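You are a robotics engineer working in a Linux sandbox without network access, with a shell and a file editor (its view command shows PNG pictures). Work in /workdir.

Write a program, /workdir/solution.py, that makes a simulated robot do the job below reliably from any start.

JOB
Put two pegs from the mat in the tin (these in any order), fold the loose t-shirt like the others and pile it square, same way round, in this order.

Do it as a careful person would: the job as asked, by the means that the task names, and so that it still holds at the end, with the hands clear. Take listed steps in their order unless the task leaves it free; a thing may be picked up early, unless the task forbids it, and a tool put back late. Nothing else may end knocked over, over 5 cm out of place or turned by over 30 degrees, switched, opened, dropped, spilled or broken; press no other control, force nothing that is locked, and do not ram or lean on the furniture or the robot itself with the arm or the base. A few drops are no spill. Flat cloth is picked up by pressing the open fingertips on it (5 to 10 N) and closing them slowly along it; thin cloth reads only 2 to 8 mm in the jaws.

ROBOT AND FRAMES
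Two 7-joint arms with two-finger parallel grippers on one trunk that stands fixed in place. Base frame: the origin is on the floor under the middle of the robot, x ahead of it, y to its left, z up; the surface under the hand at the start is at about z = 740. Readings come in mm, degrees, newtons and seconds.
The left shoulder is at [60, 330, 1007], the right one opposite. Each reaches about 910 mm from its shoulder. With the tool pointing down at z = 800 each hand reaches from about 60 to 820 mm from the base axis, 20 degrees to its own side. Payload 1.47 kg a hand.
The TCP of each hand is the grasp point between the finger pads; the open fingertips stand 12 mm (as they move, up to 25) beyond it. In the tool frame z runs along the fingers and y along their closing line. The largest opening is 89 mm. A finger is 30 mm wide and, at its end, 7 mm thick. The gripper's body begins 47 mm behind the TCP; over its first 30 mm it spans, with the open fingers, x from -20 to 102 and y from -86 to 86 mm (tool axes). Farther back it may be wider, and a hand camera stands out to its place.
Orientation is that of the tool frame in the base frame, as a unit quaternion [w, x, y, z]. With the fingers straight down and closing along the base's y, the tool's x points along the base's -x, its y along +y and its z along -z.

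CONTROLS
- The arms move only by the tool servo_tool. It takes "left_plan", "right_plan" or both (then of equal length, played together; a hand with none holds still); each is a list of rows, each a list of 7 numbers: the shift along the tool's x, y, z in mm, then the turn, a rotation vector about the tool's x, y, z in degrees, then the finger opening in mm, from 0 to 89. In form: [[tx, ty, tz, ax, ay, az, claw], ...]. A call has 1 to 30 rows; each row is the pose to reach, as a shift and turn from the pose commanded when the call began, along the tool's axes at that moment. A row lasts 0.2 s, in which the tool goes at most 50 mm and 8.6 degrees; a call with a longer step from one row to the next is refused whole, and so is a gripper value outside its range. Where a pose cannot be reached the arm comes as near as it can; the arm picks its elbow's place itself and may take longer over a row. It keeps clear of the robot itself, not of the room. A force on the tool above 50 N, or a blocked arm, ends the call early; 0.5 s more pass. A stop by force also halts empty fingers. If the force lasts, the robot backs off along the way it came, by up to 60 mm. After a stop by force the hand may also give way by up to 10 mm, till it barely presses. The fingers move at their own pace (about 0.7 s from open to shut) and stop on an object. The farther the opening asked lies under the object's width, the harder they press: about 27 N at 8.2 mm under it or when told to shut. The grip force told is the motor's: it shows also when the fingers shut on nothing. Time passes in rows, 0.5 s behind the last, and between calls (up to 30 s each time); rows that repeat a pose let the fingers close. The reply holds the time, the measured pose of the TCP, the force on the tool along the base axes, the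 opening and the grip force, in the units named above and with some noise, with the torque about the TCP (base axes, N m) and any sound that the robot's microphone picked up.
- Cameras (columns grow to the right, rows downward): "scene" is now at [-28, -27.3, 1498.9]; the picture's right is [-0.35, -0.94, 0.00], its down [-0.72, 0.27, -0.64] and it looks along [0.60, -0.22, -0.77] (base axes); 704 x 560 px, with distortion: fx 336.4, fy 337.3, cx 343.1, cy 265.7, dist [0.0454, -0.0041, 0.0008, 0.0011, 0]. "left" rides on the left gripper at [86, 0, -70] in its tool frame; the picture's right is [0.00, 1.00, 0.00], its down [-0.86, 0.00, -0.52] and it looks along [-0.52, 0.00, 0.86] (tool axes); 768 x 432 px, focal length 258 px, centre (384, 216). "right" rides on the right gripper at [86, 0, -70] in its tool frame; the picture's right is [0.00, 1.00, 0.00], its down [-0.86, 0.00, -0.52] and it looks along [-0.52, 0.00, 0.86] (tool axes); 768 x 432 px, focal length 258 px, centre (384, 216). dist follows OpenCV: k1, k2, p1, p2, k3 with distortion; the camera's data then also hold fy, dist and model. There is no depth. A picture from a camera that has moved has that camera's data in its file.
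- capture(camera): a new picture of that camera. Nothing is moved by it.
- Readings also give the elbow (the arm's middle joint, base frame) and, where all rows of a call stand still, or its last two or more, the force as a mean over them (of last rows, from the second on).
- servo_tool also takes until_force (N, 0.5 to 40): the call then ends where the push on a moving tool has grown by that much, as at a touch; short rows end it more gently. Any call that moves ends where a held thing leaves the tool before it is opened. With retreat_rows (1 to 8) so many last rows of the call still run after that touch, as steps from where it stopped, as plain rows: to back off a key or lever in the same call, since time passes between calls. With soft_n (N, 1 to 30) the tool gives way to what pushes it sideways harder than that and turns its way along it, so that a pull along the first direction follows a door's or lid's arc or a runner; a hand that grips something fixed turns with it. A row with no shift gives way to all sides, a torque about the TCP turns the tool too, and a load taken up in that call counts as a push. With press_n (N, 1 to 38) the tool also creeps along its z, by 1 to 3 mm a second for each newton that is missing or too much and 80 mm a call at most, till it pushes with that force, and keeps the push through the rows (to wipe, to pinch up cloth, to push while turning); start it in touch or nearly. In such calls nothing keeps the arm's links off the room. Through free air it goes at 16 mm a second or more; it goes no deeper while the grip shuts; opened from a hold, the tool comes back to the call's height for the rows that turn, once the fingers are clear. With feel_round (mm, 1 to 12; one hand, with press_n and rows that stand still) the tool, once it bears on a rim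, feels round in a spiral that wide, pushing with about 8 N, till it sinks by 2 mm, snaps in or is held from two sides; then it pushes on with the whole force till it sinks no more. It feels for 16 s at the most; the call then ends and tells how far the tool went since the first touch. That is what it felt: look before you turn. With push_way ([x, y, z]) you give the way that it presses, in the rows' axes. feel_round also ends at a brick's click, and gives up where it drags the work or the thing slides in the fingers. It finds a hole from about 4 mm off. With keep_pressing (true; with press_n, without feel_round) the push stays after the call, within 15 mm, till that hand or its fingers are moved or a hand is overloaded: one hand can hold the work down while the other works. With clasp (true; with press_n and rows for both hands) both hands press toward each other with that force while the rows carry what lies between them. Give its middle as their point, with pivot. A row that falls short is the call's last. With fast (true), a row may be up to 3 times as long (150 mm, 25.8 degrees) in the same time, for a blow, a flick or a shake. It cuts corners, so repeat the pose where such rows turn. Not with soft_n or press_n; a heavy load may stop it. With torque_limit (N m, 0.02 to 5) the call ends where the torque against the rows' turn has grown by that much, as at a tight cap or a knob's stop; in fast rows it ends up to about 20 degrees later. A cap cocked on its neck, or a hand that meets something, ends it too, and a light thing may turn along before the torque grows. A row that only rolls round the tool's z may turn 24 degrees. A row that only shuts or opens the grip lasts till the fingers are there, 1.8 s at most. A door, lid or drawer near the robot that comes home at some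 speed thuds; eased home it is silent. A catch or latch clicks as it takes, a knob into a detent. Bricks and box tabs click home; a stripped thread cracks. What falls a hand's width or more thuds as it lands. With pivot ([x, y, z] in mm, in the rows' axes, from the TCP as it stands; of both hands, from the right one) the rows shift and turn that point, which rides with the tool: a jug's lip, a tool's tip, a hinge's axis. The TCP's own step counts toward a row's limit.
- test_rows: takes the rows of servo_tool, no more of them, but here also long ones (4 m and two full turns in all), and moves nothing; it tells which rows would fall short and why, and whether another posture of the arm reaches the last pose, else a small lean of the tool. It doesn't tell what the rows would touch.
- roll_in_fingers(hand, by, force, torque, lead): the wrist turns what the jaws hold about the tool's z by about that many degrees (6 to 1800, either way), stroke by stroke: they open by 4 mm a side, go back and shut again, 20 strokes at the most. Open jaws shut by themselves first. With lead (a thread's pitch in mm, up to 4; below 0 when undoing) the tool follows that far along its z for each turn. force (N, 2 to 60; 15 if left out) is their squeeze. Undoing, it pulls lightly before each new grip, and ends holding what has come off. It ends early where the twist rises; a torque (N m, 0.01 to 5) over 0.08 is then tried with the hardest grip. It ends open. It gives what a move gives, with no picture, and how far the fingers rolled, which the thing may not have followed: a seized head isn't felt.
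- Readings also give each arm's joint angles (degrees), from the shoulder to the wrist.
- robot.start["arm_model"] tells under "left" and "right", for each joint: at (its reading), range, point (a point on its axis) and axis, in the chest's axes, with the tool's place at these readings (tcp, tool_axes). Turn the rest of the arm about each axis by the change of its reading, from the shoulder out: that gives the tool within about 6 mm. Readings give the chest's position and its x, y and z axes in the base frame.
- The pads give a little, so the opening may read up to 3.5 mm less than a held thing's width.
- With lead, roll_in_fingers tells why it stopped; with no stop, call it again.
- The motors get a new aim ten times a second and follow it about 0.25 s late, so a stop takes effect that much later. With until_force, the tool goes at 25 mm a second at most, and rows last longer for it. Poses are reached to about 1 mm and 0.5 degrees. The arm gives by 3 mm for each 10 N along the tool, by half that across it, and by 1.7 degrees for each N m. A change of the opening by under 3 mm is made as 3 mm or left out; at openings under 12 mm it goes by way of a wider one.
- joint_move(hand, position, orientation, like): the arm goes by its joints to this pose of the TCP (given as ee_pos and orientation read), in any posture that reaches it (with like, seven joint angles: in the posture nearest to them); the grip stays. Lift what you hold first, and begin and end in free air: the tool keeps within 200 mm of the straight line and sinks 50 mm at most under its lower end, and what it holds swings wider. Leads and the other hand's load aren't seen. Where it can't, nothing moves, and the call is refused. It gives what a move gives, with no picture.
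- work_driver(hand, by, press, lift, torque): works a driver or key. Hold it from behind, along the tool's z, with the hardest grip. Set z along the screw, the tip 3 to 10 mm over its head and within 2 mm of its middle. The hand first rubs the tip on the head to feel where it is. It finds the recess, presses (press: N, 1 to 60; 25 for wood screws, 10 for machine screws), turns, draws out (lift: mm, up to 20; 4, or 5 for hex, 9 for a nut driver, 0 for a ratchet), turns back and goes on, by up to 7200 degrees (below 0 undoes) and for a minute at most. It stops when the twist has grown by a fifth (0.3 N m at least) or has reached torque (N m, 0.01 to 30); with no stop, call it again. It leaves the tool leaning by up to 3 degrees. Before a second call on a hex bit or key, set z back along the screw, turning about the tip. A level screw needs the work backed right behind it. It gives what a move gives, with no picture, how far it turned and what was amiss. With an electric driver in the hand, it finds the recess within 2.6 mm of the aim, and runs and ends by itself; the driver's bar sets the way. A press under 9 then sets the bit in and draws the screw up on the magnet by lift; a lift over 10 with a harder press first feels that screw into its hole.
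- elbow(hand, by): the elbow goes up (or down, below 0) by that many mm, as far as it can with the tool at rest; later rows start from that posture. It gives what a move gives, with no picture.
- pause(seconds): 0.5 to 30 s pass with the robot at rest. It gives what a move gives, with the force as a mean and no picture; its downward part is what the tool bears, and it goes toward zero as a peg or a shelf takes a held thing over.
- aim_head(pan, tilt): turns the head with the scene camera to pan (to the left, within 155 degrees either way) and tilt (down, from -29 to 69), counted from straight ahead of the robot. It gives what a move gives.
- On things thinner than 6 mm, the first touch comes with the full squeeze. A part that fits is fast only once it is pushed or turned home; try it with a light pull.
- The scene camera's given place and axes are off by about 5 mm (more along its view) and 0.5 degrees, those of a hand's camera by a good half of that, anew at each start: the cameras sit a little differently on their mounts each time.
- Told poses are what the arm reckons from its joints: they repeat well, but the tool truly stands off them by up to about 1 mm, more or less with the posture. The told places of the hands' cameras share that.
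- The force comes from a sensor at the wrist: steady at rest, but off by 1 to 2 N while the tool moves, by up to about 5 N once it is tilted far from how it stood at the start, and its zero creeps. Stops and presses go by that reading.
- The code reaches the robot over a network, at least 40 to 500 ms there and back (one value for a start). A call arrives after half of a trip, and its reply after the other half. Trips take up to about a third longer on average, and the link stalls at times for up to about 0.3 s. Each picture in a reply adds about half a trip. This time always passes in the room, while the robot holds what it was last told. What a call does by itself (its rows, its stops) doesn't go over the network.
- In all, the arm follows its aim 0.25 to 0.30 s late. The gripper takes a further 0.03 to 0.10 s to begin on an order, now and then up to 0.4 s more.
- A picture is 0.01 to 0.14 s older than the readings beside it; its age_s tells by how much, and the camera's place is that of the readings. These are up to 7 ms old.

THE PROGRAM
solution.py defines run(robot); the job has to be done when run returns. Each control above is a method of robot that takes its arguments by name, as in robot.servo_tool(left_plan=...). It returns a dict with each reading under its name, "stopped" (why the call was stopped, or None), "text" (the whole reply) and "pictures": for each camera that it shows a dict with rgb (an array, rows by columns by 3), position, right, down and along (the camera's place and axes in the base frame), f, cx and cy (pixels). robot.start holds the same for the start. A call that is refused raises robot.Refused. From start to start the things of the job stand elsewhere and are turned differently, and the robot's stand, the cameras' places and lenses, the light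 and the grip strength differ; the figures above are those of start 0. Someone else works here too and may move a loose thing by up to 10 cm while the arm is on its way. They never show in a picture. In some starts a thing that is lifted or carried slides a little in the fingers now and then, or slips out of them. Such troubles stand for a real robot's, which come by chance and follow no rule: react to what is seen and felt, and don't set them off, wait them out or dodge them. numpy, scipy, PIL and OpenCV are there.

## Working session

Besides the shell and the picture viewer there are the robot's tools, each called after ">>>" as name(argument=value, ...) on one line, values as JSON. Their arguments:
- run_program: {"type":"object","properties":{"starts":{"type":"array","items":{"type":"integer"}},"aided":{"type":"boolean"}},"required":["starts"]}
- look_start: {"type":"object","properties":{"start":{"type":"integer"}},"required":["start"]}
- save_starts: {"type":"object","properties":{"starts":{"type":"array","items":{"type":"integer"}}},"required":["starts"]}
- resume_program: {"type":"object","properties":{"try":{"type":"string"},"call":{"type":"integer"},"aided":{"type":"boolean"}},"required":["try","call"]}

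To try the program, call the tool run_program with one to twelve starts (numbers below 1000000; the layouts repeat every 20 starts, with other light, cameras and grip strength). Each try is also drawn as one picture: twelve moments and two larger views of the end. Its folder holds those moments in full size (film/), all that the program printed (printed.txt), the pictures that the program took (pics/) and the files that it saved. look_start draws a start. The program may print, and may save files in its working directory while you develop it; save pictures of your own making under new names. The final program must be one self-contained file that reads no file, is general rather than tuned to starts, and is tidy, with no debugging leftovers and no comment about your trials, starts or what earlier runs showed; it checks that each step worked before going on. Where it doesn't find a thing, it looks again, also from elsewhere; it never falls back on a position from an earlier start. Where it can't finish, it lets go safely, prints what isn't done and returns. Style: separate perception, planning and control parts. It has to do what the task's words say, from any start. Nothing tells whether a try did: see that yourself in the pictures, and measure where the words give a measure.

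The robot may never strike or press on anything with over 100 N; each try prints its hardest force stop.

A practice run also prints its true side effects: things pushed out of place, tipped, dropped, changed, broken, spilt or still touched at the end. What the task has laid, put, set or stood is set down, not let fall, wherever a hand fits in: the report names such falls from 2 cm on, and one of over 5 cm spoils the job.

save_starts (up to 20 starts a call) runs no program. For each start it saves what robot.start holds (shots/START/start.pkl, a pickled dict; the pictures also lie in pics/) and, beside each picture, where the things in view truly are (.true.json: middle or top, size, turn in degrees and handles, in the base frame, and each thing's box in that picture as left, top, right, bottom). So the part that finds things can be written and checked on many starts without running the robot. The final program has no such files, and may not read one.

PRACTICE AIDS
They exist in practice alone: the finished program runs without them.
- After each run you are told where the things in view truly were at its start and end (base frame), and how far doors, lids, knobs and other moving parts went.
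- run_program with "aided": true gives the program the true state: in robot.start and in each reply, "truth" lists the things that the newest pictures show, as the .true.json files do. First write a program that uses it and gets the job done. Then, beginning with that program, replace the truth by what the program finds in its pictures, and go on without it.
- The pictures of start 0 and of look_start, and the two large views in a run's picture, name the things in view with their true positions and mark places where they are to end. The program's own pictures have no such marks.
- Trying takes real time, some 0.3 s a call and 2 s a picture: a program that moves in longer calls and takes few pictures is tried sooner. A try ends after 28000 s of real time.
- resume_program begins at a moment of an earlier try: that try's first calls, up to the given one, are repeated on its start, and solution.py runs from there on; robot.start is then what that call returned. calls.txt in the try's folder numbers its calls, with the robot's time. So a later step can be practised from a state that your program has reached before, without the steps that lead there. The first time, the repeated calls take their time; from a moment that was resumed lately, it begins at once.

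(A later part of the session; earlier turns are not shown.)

```bash
cd /workdir; ls; wc -l parts/*.py; cat solution.py
```

```text
dev
env.sh
parts
pics
runs
shots
sim
solution.py
stamps
start0
tmp
  113 parts/1_geometry.py
  289 parts/2_perception.py
  203 parts/3_planning.py
  140 parts/4_control.py
  404 parts/5_job.py
 1149 total
import sys
def exp(spy,core):
    from core import Frame
    core.BOARD_PRESS={12:30,7:30,6:30,0:20,13:20,14:37}[spy.id]
    job=core.Job(spy);job.get_ready();job.find_pile()
    def rep(): spy.log('TRUE',spy.show(job.pile),[(t['name'][:5],t['centre'],t['yaw']) for t in spy.all if 'fold' in t['name'] or 'board' in t['name']])
    rep()
    core.board_route=lambda a,b:[Frame((475,min(a.origin[1],b.origin[1])+70),0),b] if abs(a.origin[1]-b.origin[1])>90 else [b]
    job.slide_board(Frame((475,-625),0),24);rep()
    job.slide_board(job.home,8);rep()
def run(robot):
    sys.path.insert(0,'/workdir/dev')
    import spy
    spy.main(robot,exp,limit=900)
```

```bash
cd /workdir; cat parts/1_*.py parts/2_*.py
```

```text
"""Puts two pegs in the tin, then spreads, folds and piles the loose t-shirt.

Lengths are in mm, angles in degrees, places in the robot's base frame.
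"""
import math
from collections import namedtuple

import cv2
import numpy as np
from scipy import ndimage
from scipy.spatial.transform import Rotation

HANDS = ("left", "right")
SIDE = {"left": 1.0, "right": -1.0}
SHOULDER = {"left": np.array([60.0, 330.0, 1007.0]), "right": np.array([60.0, -330.0, 1007.0])}
TABLE_Z = 740.0
TABLE_NEAR, TABLE_LEFT, TABLE_RIGHT = 280.0, 175.0, -1020.0
BOARD_TOP = 8.0
TIN_RIM = 48.0
PEG_TOP = 22.0
PEG_SIZE = np.array([18.0, 74.0])

# Half of a flat t-shirt as (u, v): u runs across it, v from the top of the collar to the hem.
SHIRT_HALF = np.array([(0, 17), (20, 15), (40, 9), (57, 0), (148, 43), (268, 120), (216, 214), (177, 204),
                       (174, 490), (0, 490)], float)
NECK, SLEEVE_TIP, SLEEVE_FOOT, ARMPIT, HEM_END = SHIRT_HALF[[3, 5, 6, 7, 8]]
PRINT_V = 135.0


class Mishap(Exception):
    """A step did not go as planned, so the scene has to be looked at again."""


# ------------------------------------------------------------------ geometry

def unit(v):
    v = np.asarray(v, float)
    return v / max(np.linalg.norm(v), 1e-9)


def length(v):
    return float(np.linalg.norm(v))


def way(angle):
    return np.array([math.cos(math.radians(angle)), math.sin(math.radians(angle))])


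def heading(v):
    return math.degrees(math.atan2(v[1], v[0]))


def wrap(angle, period=360.0):
    return (angle + period / 2) % period - period / 2


def across(v):
    return np.array([-v[1], v[0]])


def at(xy, z):
    return np.array([xy[0], xy[1], z], float)


class Frame:
    """A place and a heading on the table: v runs along the heading, u to its left."""

    def __init__(self, origin, angle):
        self.origin, self.angle = np.asarray(origin, float), float(angle)
        self.v = way(angle)
        self.u = across(self.v)

    def world(self, uv):
        return self.origin + np.asarray(uv, float) @ np.array([self.u, self.v])

    def local(self, xy):
        return (np.asarray(xy, float) - self.origin) @ np.array([self.u, self.v]).T


Box = namedtuple("Box", "frame width depth")


def box_corners(box, margin=0.0):
    half = np.array([box.width / 2 + margin, box.depth / 2 + margin])
    return box.frame.world(half * [(-1, -1), (1, -1), (1, 1), (-1, 1)])


def gap_to(box, points):
    """How far points lie outside a box."""
    beyond = np.abs(box.frame.local(points)) - (box.width / 2, box.depth / 2)
    return np.linalg.norm(np.maximum(beyond, 0), axis=-1)


def bounding_box(points, near_angle=None):
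    """Smallest rectangle round the points, headed along its long side or nearest to a given angle."""
    centre, (depth, width), angle = cv2.minAreaRect(np.asarray(points, np.float32))
    turns = int(width > depth) if near_angle is None else round((near_angle - angle) / 90.0)
    if turns % 2:
        depth, width = width, depth
    return Box(Frame(centre, wrap(angle + 90.0 * turns)), width, depth)


def bulk_box(points, near_angle):
    """The rectangle that the points fill, leaving out small ends that stick out."""
    def box_at(angle):
        frame = Frame((0, 0), angle)
        low, high = np.percentile(frame.local(points), [1, 99], axis=0)
        return Box(Frame(frame.world((low + high) / 2), wrap(angle)), *((high - low) / 0.98))

    rough = bounding_box(points, near_angle).frame.angle
    return min((box_at(rough + turn) for turn in np.arange(-15, 15.1, 0.5)), key=lambda box: box.width * box.depth)


# ---------------------------------------------------------------- perception

GRID_X, GRID_Y, CELL = 1000.0, 300.0, 2.0
GRID_SHAPE = (430, 700)

Pile = namedtuple("Pile", "frame width depth top")
Pattern = namedtuple("Pattern", "edge inside")
Fit = namedtuple("Fit", "frame error")


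def to_world(cells):
    cells = np.asarray(cells, float)
    return np.stack([GRID_X - cells[..., 1] * CELL, GRID_Y - cells[..., 0] * CELL], -1)


def to_cells(points):
    points = np.asarray(points, float)
    return np.stack([(GRID_Y - points[..., 1]) / CELL, (GRID_X - points[..., 0]) / CELL], -1)


GRID = to_world(np.stack(np.meshgrid(np.arange(GRID_SHAPE[1]), np.arange(GRID_SHAPE[0])), -1))
ON_TABLE = (GRID[..., 0] > TABLE_NEAR + 4) & (GRID[..., 1] > TABLE_RIGHT + 6) & (GRID[..., 1] < TABLE_LEFT - 6)


def project(picture, points):
    """Pixels at which a hand camera shows these points."""
    d = np.asarray(points, float) - picture["position"]
    depth = np.maximum(d @ np.asarray(picture["along"]), 1e-3)
    x, y = d @ np.asarray(picture["right"]) / depth, d @ np.asarray(picture["down"]) / depth
    if "dist" in picture:
        k1, k2, p1, p2, k3 = picture["dist"]
        r2 = np.minimum(x * x + y * y, 4.0)
        k = 1 + k1 * r2 + k2 * r2 ** 2 + k3 * r2 ** 3
        x, y = x * k + 2 * p1 * x * y + p2 * (r2 + 2 * x * x), y * k + p1 * (r2 + 2 * y * y) + 2 * p2 * x * y
    return np.stack([x * picture["f"] + picture["cx"], y * picture.get("fy", picture["f"]) + picture["cy"]], -1)


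class View:
    """A picture as seen from straight above, true to scale at the height z."""

    def __init__(self, picture, z):
        self.z, self.eye = z, np.asarray(picture["position"], float)
        pixels = project(picture, np.dstack([GRID, np.full(GRID_SHAPE, z)])).clip(-1e4, 1e4).astype(np.float32)
        self.rgb = cv2.remap(np.ascontiguousarray(picture["rgb"]), pixels, None, cv2.INTER_LINEAR)
        self.r, self.g, self.b = np.moveaxis(cv2.GaussianBlur(self.rgb, (0, 0), 0.7).astype(np.float32), -1, 0)

    def green(self):
        core = (self.g > 1.16 * self.r + 2) & (self.g > 1.02 * self.b)
        return grown(core, 4) & (self.g > self.r)

    def blue(self):
        return (self.b > 1.2 * self.r + 8) & (self.b > 1.1 * self.g)

    def yellow(self):
        return (self.b < 0.47 * self.g) & (self.g > 0.62 * self.r) & (self.r > self.g) & (self.r > 70)

    def orange(self):
        return (self.r > 1.55 * self.g) & (self.r > 2 * self.b) & (self.r > 70)

    def pale(self):
        return (self.b > 0.74 * self.r) & (self.r > 0.9 * self.g) & (self.r > 100)

    def shown_at(self, points):
        """Where points at other heights appear in this view."""
        d = np.asarray(points, float) - self.eye
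        return self.eye[:2] + d[..., :2] * (self.z - self.eye[2]) / d[..., 2:]


def disc(radius):
    size = 2 * int(round(radius / CELL)) + 1
    return cv2.getStructuringElement(cv2.MORPH_ELLIPSE, (size, size))


def grown(mask, radius):
    return cv2.dilate(mask.astype(np.uint8), disc(radius)) > 0


def shrunk(mask, radius):
    return cv2.erode(mask.astype(np.uint8), disc(radius)) > 0


def opened(mask, radius):
    return grown(shrunk(mask, radius), radius)


def blobs(mask, least_area):
    """The connected parts of a mask, largest first."""
    labels, _ = ndimage.label(mask)
    areas = np.bincount(labels.ravel())[1:] * CELL ** 2
    return [labels == i + 1 for i in np.argsort(-areas) if areas[i] >= least_area]


def hull_mask(points):
    mask = np.zeros(GRID_SHAPE, np.uint8)
    cv2.fillConvexPoly(mask, cv2.convexHull(np.round(to_cells(points)).astype(np.int32)), 1)
    return mask > 0


def outline(mask):
    contours, _ = cv2.findContours(mask.astype(np.uint8), cv2.RETR_EXTERNAL, cv2.CHAIN_APPROX_NONE)
    return to_world(max(contours, key=len)[:, 0])


def sample(image, points):
    cells = to_cells(points)
    return ndimage.map_coordinates(image, [cells[..., 1], cells[..., 0]], order=1, mode="nearest")


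def signed_distance(mask):
    """Distance to the mask's edge, below zero inside it."""
    inside, outside = (cv2.distanceTransform(m.astype(np.uint8), cv2.DIST_L2, 5) for m in (mask, ~mask))
    return np.where(mask, 0.5 - inside, outside - 0.5) * CELL


def find_tin(picture):
    view = View(picture, TABLE_Z + TIN_RIM)
    for blob in blobs(opened(view.yellow(), 2), 3500):
        box = bounding_box(GRID[blob], 0.0)
        if 100 < box.width < 150 and 100 < box.depth < 150:
            return box
    return None


def peg_among(points):
    """Which of the points lie in the peg-sized window that holds the most of them and cuts through the fewest."""
    windows = []
    for angle in range(0, 180, 5):
        local = Frame((0, 0), angle).local(points)
        beyond = (np.abs(local[None] - local[::3, None]) - PEG_SIZE / 2).max(-1)
        scores = 3 * (beyond < 3).sum(1) - 2 * (beyond < 9).sum(1)
        windows.append((scores.max(), beyond[scores.argmax()] < 3))
    return max(windows, key=lambda window: window[0])[1]


def find_pegs(picture):
    """Takes one peg after the other out of what is blue, so that pegs that touch are told apart."""
    blue = View(picture, TABLE_Z + PEG_TOP).blue() & ON_TABLE
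    pegs = []
    for blob in blobs(grown(blue, 4), 700):
        points = GRID[blob & blue]
        while 400 < len(points) * CELL ** 2 < 8000:
            peg = bounding_box(points[peg_among(points)])
            pegs.append(peg)
            points = points[gap_to(peg, points) > 3]
    return [peg for peg in pegs if peg.depth > 45]


def cloth_blobs(view, pile=None):
    """Outlines of green cloth with their prints filled in, leaving out the pile if it is given."""
    mask = view.green()
    if pile is not None:
        corners = box_corners(pile, 12.0)
        mask &= ~hull_mask(view.shown_at([at(c, z) for c in corners for z in (TABLE_Z + BOARD_TOP, pile.top)]))
    return [ndimage.binary_fill_holes(blob) for blob in blobs(opened(mask, 2), 2500)]


def find_motif(view, mask):
    """Middle of the orange motif on the shirt's chest."""
    found = blobs(view.orange() & grown(mask, 2), 300)
    return GRID[found[0]].mean(0) if found else None


def find_folded(picture, z):
    """The folded shirt that lies on the pale board: its box, headed to the collar, and its motif."""
    view = View(picture, z)
    for mask in cloth_blobs(view):
        motif = find_motif(view, mask)
        lettering = view.pale() & shrunk(mask, 4)
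        on_board = (view.pale() & ON_TABLE)[grown(mask, 16) & ~grown(mask, 8)].mean() > 0.3
        if on_board and motif is not None and lettering.any():
            return bulk_box(GRID[mask], heading(motif - np.median(GRID[lettering], 0))), at(motif, z)
    return None


def find_board(picture, near):
    """The pale board under the pile, headed like the frame `near`, which has to be roughly on it."""
    view = View(picture, TABLE_Z + BOARD_TOP)
    cloth = ndimage.binary_fill_holes(opened(view.green(), 2))
    around = (np.linalg.norm(GRID - near.origin, axis=2) < 330) & ON_TABLE & ~cloth
    margins = [blob for blob in blobs(opened(view.pale() & around, 2), 500) if (blob & grown(cloth, 14)).any()]
    box = bounding_box(GRID[np.any(margins, 0)], near.angle) if margins else None
    return box if box and 200 < box.width < 300 and 260 < box.depth < 360 else None


def crossing(eyes, points):
    """The point nearest to the lines of sight from the eyes through the points."""
    normals = [np.eye(3) - np.outer(unit(p - e), unit(p - e)) for e, p in zip(eyes, points)]
    return np.linalg.solve(sum(normals), sum(n @ e for n, e in zip(normals, eyes)))


def tip_at(mask, point, radius=40.0):
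    """A point of the outline with the direction that leads into the cloth."""
    cloth = GRID[mask]
    return point, unit(cloth[np.linalg.norm(cloth - point, axis=1) < radius].mean(0) - point)


def loose_ends(mask):
    """The tips of the narrow parts that stick out of the cloth, largest first."""
    beyond = signed_distance(opened(mask, 24))
    tips = [GRID[end][np.argmax(beyond[end])] for end in blobs(mask & (beyond > 2), 20)]
    return [tip_at(mask, tip) for tip in tips or outline(mask)[::80]]


def farthest_tip(mask, origin):
    edge = outline(mask)
    return tip_at(mask, edge[np.argmax(np.linalg.norm(edge - origin, axis=1))])


def outermost(mask, outward):
    edge = outline(mask)
    reach = edge @ unit(outward)
    return edge[reach > reach.max() - 3].mean(0)


def find_hem(mask):
    """The shirt's frame if the far end of the cloth is straight and square and as wide as its hem."""
    left, right = outermost(mask, (1, 1)), outermost(mask, (1, -1))
    end, half = Frame((left + right) / 2, heading(left - right) - 90), length(left - right) / 2
    u, v = end.local(outline(mask)).T
    edge, flanks = v[(np.abs(u) < half - 25) & (v > -100)], np.abs(u[(v < -30) & (v > -90)])
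    if 140 < half < 190 and abs(end.angle) < 14 and edge.size and flanks.size:
        if -20 < edge.min() and edge.max() < 32 and 140 < flanks.min() and flanks.max() < 196:
            return Frame(end.world((0, np.median(edge) - HEM_END[1])), end.angle)
    return None


def both_halves(points):
    points = np.asarray(points, float)
    return np.vstack([points * [-1, 1], points])


def along_edge(corners, count):
    return np.vstack([np.linspace(a, b, count) for a, b in zip(corners, corners[1:])])


def flank_pattern(side):
    """A sleeve and the side seam below it."""
    edge = np.vstack([along_edge([(205, 80), SLEEVE_TIP, SLEEVE_FOOT, ARMPIT], 5), along_edge([(177, 220), (175, 390)], 12)])
    return Pattern(edge * (side, 1), np.array([(200, 150), (150, 120), (140, 260), (155, 340)]) * (side, 1))


BODY = Pattern(both_halves(np.vstack([along_edge([*SHIRT_HALF[1:4], (110, 25)], 3), along_edge([(176, 230), HEM_END, (10, 490)], 9)])),
               both_halves([(60, v) for v in (80, 180, 280, 380)]))
STRIP = Pattern(both_halves(np.vstack([along_edge(SHIRT_HALF[1:4], 3), along_edge([(108, 60), (108, 470)], 14), [(20, 490), (60, 490)]])),
                BODY.inside)


def misfit(distance, pattern, poses):
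    """Mean gap between a pattern and the cloth's outline; a pose is the place of the pattern's middle and its angle."""
    turn = np.radians(poses[:, 2:])

    def gaps(points):
        u, v = (points - pattern.edge.mean(0)).T
        x, y = poses[:, :1] + v * np.cos(turn) - u * np.sin(turn), poses[:, 1:2] + v * np.sin(turn) + u * np.cos(turn)
        return sample(distance, np.stack([x, y], -1))

    return np.minimum(np.abs(gaps(pattern.edge)), 12).mean(1) + np.clip(gaps(pattern.inside), 0, 20).mean(1)


def fit_pattern(mask, pattern, frames):
    """The shirt's frame, near one of those given, in which the pattern fits the outline best, and the misfit."""
    distance, middle = signed_distance(mask), pattern.edge.mean(0)
    guesses = np.array([[*frame.world(middle), frame.angle] for frame in frames])
    steps = np.stack(np.meshgrid(*[np.arange(-2, 3)] * 3), -1).reshape(-1, 3) * [1, 1, 0.3]
    fits = []
    for pose in guesses[np.argsort(misfit(distance, pattern, guesses))[:8]]:
        for size in (4, 4, 2, 1, 0.5):
            poses = pose + steps * size
            errors = misfit(distance, pattern, poses)
            pose = poses[np.argmin(errors)]
        fits.append((errors.min(), tuple(pose)))
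    error, (x, y, angle) = min(fits)
    return Fit(Frame(Frame((x, y), angle).world(-middle), wrap(angle)), error)


def find_flank(mask, side):
    """Tries the armpit and a point of the side seam on all pairs of points of the outline that are as far apart."""
    edge = outline(mask)[::2]
    pairs = np.argwhere(np.abs(np.linalg.norm(edge[None] - edge[:, None], axis=2) - 176) < 2.5)
    seams = [Frame(edge[a], heading(edge[b] - edge[a])) for a, b in pairs]
    frames = [Frame(seam.world(-ARMPIT * (side, 1)), seam.angle) for seam in seams]
    return fit_pattern(mask, flank_pattern(side), frames) if frames else Fit(None, math.inf)


def is_face_up(view, mask, frame):
    motif = find_motif(view, mask)
    return motif is not None and length(frame.local(motif) - (0, PRINT_V)) < 45
```

```bash
cd /workdir; cat parts/3_*.py parts/4_*.py
```

```text
# ------------------------------------------------------------------ planning

TOOL_DOWN = np.diag([1.0, -1.0, -1.0])
WRIST_NEAREST, WRIST_REACH = 180.0, 622.0
FOLD_HALF, HEM_FOLD_HALF = 107.0, 101.0
PACK_STATION = np.array([650.0, -345.0])
BOARD_STATION = Frame((475.0, -420.0), 0.0)

Grip = namedtuple("Grip", "spot inward opening lean", defaults=[None])


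def lean_matrix(lean):
    return Rotation.from_rotvec([lean[1], -lean[0], 0.0], degrees=True).as_matrix()


def finger_axis(lean):
    return lean_matrix(lean) @ [0.0, 0.0, -1.0]


def tool_matrix(yaw, lean):
    """The tool's axes when it is turned by `yaw` and its fingers then lean along the vector `lean`."""
    return lean_matrix(lean) @ Rotation.from_euler("z", yaw, degrees=True).as_matrix() @ TOOL_DOWN


def tip_length(opening):
    """How far the fingertips stand beyond the TCP."""
    return 25.0 - 13.0 * ((opening + 10.0) ** 2 - 100.0) / 9701.0


def wrist_distance(hand, point, lean):
    along = finger_axis(lean)
    d = point - 247.0 * along - SHOULDER[hand]
    axial = d @ along
    return math.hypot(length(d - axial * along) - 76.0, axial)


def reach_lean(hand, point, wish=(0.0, 0.0), beyond=0.0):
    """The lean nearest to the wish with which the TCP, or a point so far beyond it, gets to the point."""
    out = unit((point - SHOULDER[hand])[:2])

    def distance(lean):
        return wrist_distance(hand, point - beyond * finger_axis(lean), lean)

    if distance(wish) < WRIST_NEAREST:
        out = -out
    leans = [wish + angle * out for angle in range(0, 91, 3)]
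    for lean in leans:
        if WRIST_NEAREST <= distance(lean) <= WRIST_REACH:
            return lean
    return min(leans, key=distance)


def natural_yaw(hand, point):
    return heading(np.asarray(point[:2]) - SHOULDER[hand][:2])


def jaw_yaw(hand, point, closing, prefer=None):
    """A yaw within the wrist's range at which the jaws close along the heading `closing`."""
    middle = natural_yaw(hand, point)
    first = middle + wrap(closing + 90.0 - middle, 180.0)
    options = [yaw for yaw in (first - 180, first, first + 180) if abs(yaw - middle) < 135]
    return min(options, key=lambda yaw: abs(yaw - (middle if prefer is None else prefer)))


def pinch_posture(hand, grip):
    """Closing direction and lean that put both fingertips on the table at the grip; None if out of reach."""
    point = at(grip.spot, TABLE_Z + 25)
    if grip.lean is not None and wrist_distance(hand, point, grip.lean) <= WRIST_REACH:
        return grip.inward, grip.lean
    options = []
    for turn in range(-90, 90, 10):
        inward = way(heading(grip.inward) + turn)
        side = across(inward) * math.copysign(1, across(inward) @ (point - SHOULDER[hand])[:2])
        for angle in range(0, 43, 3):
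            if wrist_distance(hand, point, angle * side) <= WRIST_REACH:
                options.append((angle + 0.5 * abs(turn), turn, inward, angle * side))
                break
    return min(options, key=lambda option: option[:2])[2:] if options else None


def can_pinch(hand, grip, obstacles):
    """Whether the grip is on the table, in reach, and leaves the fingers clear of the boxes given."""
    posture = pinch_posture(hand, grip)
    if posture is None or grip.spot[0] < TABLE_NEAR + 5:
        return False
    closing, lean = posture
    tips = grip.spot + np.outer([-1, 1], closing) * (grip.opening / 2 + 4)
    knuckles = tips - unit(lean) * 50 * math.tan(math.radians(length(lean)))
    return all(gap_to(box, np.vstack([tips, knuckles])).min() > 18 for box in obstacles)


def peg_grip(peg, obstacles):
    """The place on a peg, in its own frame, at which the fingers stand freest, and how free that is."""
    finger = np.array([(side * u, v) for side in (1, -1) for u in (18, 26) for v in (-15, 0, 15)])

    def freedom(shift):
        return min([8.0] + [gap_to(box, peg.frame.world(finger + shift)).min() for box in obstacles]) - 0.1 * length(shift)

    shift = max((np.array([u, v]) for u in (0, -4, 4) for v in (0, -10, 10, -18, 18)), key=freedom)
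    return shift, freedom(shift)


def tip_grip(tip, inset, opening):
    """A grip that gathers a corner of the cloth from its sides."""
    point, inward = tip
    return Grip(point + inset * inward, across(inward), opening)


def corner_grip(mask, outward, inset, opening):
    """A grip that closes along the diagonal of the cloth's outermost corner in that direction."""
    return Grip(outermost(mask, outward) - inset * unit(outward), -unit(outward), opening)


def cuff_grip(frame, side, share):
    """A grip on a flat sleeve's cuff, that share of the way from its tip to its foot."""
    point = frame.world((SLEEVE_TIP + share * (SLEEVE_FOOT - SLEEVE_TIP)) * (side, 1))
    return tip_grip((point, unit(frame.world((200 * side, 145)) - point)), 23, 34)


def rumpled_sleeve_grip(mask, frame, side):
    edge = outline(mask & (GRID[..., 0] > TABLE_NEAR + 15))
    u, v = frame.local(edge).T
    return tip_grip(tip_at(mask, edge[np.argmax(side * u - 2 * np.maximum(np.abs(v - 145) - 75, 0))]), 17, 34)


def sleeve_grips(view, mask, obstacles):
    """Grips with which the shirt, laid toward the robot, comes to lie face down, and how far its hem then swings left.

    Where only the right hand can take hold, the other sleeve has to be found by letting the shirt hang.
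    """
    fits = {side: find_flank(mask, side) for side in (1, -1)}
    seen = min(fits, key=lambda side: fits[side].error)
    frame, error = fits[seen]
    if error > 7.5:
        return {}, 0.0
    if error > 4.0:
        return {"right": rumpled_sleeve_grip(mask, frame, seen)}, 0.0
    if sample(signed_distance(mask), frame.world([(-125 * seen, 80)]))[0] > 0:
        return {"right": cuff_grip(frame, seen, 1.0)}, 0.0
    wearers_left = 1 if is_face_up(view, mask, frame) else -1
    if wearers_left == seen:
        return {"right": cuff_grip(frame, seen, 1.0)}, 0.0
    right = rumpled_sleeve_grip(mask, frame, wearers_left)
    for share in (0.0, 0.35, 0.7, 1.0):
        left = cuff_grip(frame, seen, share)
        if left.spot[1] > right.spot[1] + 150 and can_pinch("left", left, obstacles):
            return {"right": right, "left": left}, 60.0 * share
    return {"right": right}, 0.0


def hem_grips(mask, frame, obstacles):
    """A grip on each end of the hem, or None if one of them is hemmed in."""
    grips = {hand: corner_grip(mask, SIDE[hand] * frame.u + frame.v, 20, 28.0) for hand in HANDS}
    for hand in HANDS:
        options = [grips[hand]._replace(spot=grips[hand].spot - SIDE[hand] * shift * frame.u) for shift in (0, 12, 24)]
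        grips[hand] = next((grip for grip in options if can_pinch(hand, grip, obstacles)), None)
    return grips if all(grips.values()) else None


def lay_line(tin, pile, room):
    """The y along which the shirt is laid: between tin and pile, near the left hand, but with that much room to the tin."""
    left = box_corners(tin)[:, 1].min() if tin is not None else -150.0
    return float(min(left - room, max((left + box_corners(pile)[:, 1].max()) / 2, -340.0)))


def left_reach(y, z, lean):
    """The largest x at which the left hand's fingertips get to this y and z with that much lean."""
    for x in range(750, 500, -5):
        tips = np.array([x, y, z])
        outward = lean * way(natural_yaw("left", tips))
        if wrist_distance("left", tips - finger_axis(outward) * tip_length(0), outward) <= WRIST_REACH:
            break
    return float(x)


def side_crease(frame, side):
    return Frame(frame.world((side * FOLD_HALF, 0)), frame.angle)


def hem_fold(mask, frame, side):
    """Grip and crease that turn in an end of the hem, from the armpit down."""
    start, end = frame.world(np.array([ARMPIT, (HEM_FOLD_HALF, HEM_END[1])]) * (side, 1))
    crease, outward = Frame(start, heading(end - start)), side * frame.u + frame.v
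    return Grip(outermost(mask, outward) - 14 * outward, -side * crease.u, 26.0), crease


def side_fold(mask, frame, side, stretch, obstacles):
    """How far that stretch of a side reaches out, and a grip where it reaches farthest."""
    u, v = frame.local(outline(mask)).T
    reach = np.where((v > stretch[0]) & (v < stretch[1]), side * u, 0)
    along = np.clip(np.median(v[reach > reach.max() - 3]), 40, v.max() - 16)
    grips = [Grip(frame.world((side * (reach.max() - inset), along)), -side * frame.u, 26.0) for inset in (16, 28, 40, 52)]
    return reach.max(), next((grip for grip in grips if can_pinch("right", grip, obstacles)), grips[0])


def board_route(start, end):
    """Frames through which the board goes from one place to another without sweeping the far side of the table."""
    outer = min(start.origin[1], end.origin[1])
    if abs(start.origin[1] - end.origin[1]) < 150:
        return [end]
    return [Frame((BOARD_STATION.origin[0], outer + 70), BOARD_STATION.angle), end]


# ------------------------------------------------------------------- control

class Arms:
    """Moves the hands through poses given as place, yaw, lean and opening."""

    def __init__(self, robot):
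        self.robot = robot
        self.reply = robot.start
        self.claw = {hand: self.gap(hand) for hand in HANDS}

    def position(self, hand):
        return np.array(self.reply[hand + "_ee_pos"], float)

    def matrix(self, hand):
        w, x, y, z = self.reply[hand + "_orientation"]
        return Rotation.from_quat([x, y, z, w]).as_matrix()

    def fingertips(self, hand):
        return self.position(hand) + self.matrix(hand)[:, 2] * tip_length(self.gap(hand))

    def gap(self, hand):
        return self.reply[hand + "_finger_gap"]

    def span(self):
        return length(self.fingertips("left") - self.fingertips("right"))

    def holds(self, hand):
        return self.claw[hand] == 0 and self.gap(hand) > 1.0

    def state(self, hand):
        """x, y, z, yaw, lean along x, lean along y and opening."""
        m = self.matrix(hand)
        lean = unit(m[:2, 2]) * math.degrees(math.acos(np.clip(-m[2, 2], -1, 1)))
        yaw = heading((lean_matrix(lean).T @ m)[:, 0])
        rough = natural_yaw(hand, self.position(hand)) + SIDE[hand] * self.reply[hand + "_joint angles"][6]
        return np.r_[self.position(hand), rough + wrap(yaw - rough), lean, self.claw[hand]]

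    def yaw(self, hand):
        return self.state(hand)[3]

    def picture(self, camera):
        return self.robot.capture(camera=camera)["pictures"][camera]

    def move(self, *legs, **options):
        """Goes through legs, each a dict of the hands' goals and maybe its least number of "rows"."""
        hands = [hand for hand in HANDS if any(hand in leg for leg in legs)]
        scale = 3.0 if options.get("fast") else 1.0
        now = {hand: self.state(hand) for hand in hands}
        holding = [hand for hand in HANDS if self.holds(hand)]
        path = []
        for leg in legs:
            goal = {hand: self._goal(hand, now[hand], **leg.get(hand, {})) for hand in hands}
            count = leg.get("rows", 1)
            for change in (goal[hand] - now[hand] for hand in hands):
                turn = abs(change[3]) + length(change[4:6])
                count = max(count, math.ceil(length(change[:3]) / (49.0 * scale)), math.ceil(turn / (8.4 * scale)))
            path += [{hand: now[hand] + (goal[hand] - now[hand]) * (i + 1) / count for hand in hands} for i in range(count)]
            now = goal
        for first in range(0, len(path), 28):
            part = path[first:first + 28]
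            plans = {hand + "_plan": self._rows(hand, [states[hand] for states in part]) for hand in hands}
            self.reply = self.robot.servo_tool(**plans, **options)
            self.claw.update({hand: part[-1][hand][6] for hand in hands})
            stopped = self.reply["stopped"]
            if any(self.claw[hand] == 0 and not self.holds(hand) for hand in holding):
                raise Mishap("something slipped out of the fingers")
            if stopped and "until_force" in options and "left the tool" not in stopped:
                return
            if stopped or "out of reach" in self.reply["text"]:
                raise Mishap(stopped or "a pose was out of reach")

    @staticmethod
    def _goal(hand, state, tcp=None, tips=None, yaw=None, lean=None, wish=(0.0, 0.0), claw=None):
        """A place is that of the TCP or of the fingertips; with no lean given the hand keeps as near the wish as it can."""
        goal = state.copy()
        if yaw is not None:
            goal[3] = yaw
        if claw is not None:
            goal[6] = claw
        if lean is not None:
            goal[4:6] = lean
        if tcp is not None or tips is not None:
            place, beyond = (np.asarray(tcp, float), 0.0) if tips is None else (tips, tip_length(goal[6]))
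            if lean is None:
                goal[4:6] = reach_lean(hand, place, wish, beyond)
            goal[:3] = place - beyond * finger_axis(goal[4:6])
        return goal

    def _rows(self, hand, states):
        origin, axes = self.position(hand), self.matrix(hand)
        rows = []
        for s in states:
            turn = Rotation.from_matrix(axes.T @ tool_matrix(s[3], s[4:6])).as_rotvec(degrees=True)
            rows.append([float(v) for v in (*(axes.T @ (s[:3] - origin)), *turn, np.clip(s[6], 0, 89))])
        return rows

    def swing_to(self, hand, tcp, yaw, lean):
        """Goes by the joints into the posture with the elbow up and the wrist in mid range."""
        out = natural_yaw(hand, tcp)
        like = [-SIDE[hand] * out, 0, 0, 100, 0, 70, SIDE[hand] * (yaw - out)]
        x, y, z, w = Rotation.from_matrix(tool_matrix(yaw, lean)).as_quat()
        self.reply = self.robot.joint_move(hand=hand, position=[float(v) for v in tcp],
                                           orientation=[float(v) for v in (w, x, y, z)], like=[float(v) for v in like])

    def shifted(self, hand, shift, **goal):
        """The goal that shifts a hand and keeps its lean."""
        return dict(tcp=self.position(hand) + shift, lean=self.state(hand)[4:6], **goal)

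    def press(self, hand, force, *legs):
        """Goes through the legs while the hand pushes straight down."""
        self.move(*legs, press_n=force, push_way=[float(v) for v in self.matrix(hand).T @ [0, 0, -1.0]])

    def pinch(self, grips, surface=TABLE_Z, prefer=None, anchored=True):
        """Presses the open fingertips on the cloth and closes them; if anchored, the inner finger stays put."""
        over, down, slide = {}, {}, {}
        for hand, grip in grips.items():
            inward, lean = pinch_posture(hand, grip)
            tilt = math.radians(length(lean))
            tips = at(grip.spot + unit(lean) * min(8.0, length(lean)), surface + 8 + 15 * math.sin(tilt))
            yaw = jaw_yaw(hand, tips, heading(inward), (prefer or {}).get(hand))
            over[hand] = dict(tips=tips + [0, 0, 70], yaw=yaw, lean=lean, claw=grip.opening)
            down[hand] = dict(tips=tips, lean=lean)
            slide[hand] = at(inward, 0) * (grip.opening / 2 if anchored else 1.5)
        self.move(over, {"rows": 1}, fast=True)
        self.move(down, {"rows": 1})
        for hand, grip in grips.items():
            closing = [{hand: self.shifted(hand, slide[hand] * share, claw=claw)}
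                       for share, claw in ((0.25, grip.opening * 0.75), (0.5, max(grip.opening * 0.5, 12)), (1.0, 0))]
            self.press(hand, 7, {"rows": 3}, *closing, {"rows": 1})
            if not self.holds(hand):
                raise Mishap("the %s hand caught no cloth" % hand)

    def let_go(self, hands, opening=28.0):
        """Opens the fingers and draws them back and up."""
        def back(hand, along, up):
            return dict(tips=self.fingertips(hand) - along * self.matrix(hand)[:, 2] + (0, 0, up), wish=self.state(hand)[4:6])

        self.move({hand: dict(claw=opening) for hand in hands}, {hand: back(hand, 30, 0) for hand in hands},
                  {hand: back(hand, 50, 25) for hand in hands})
```

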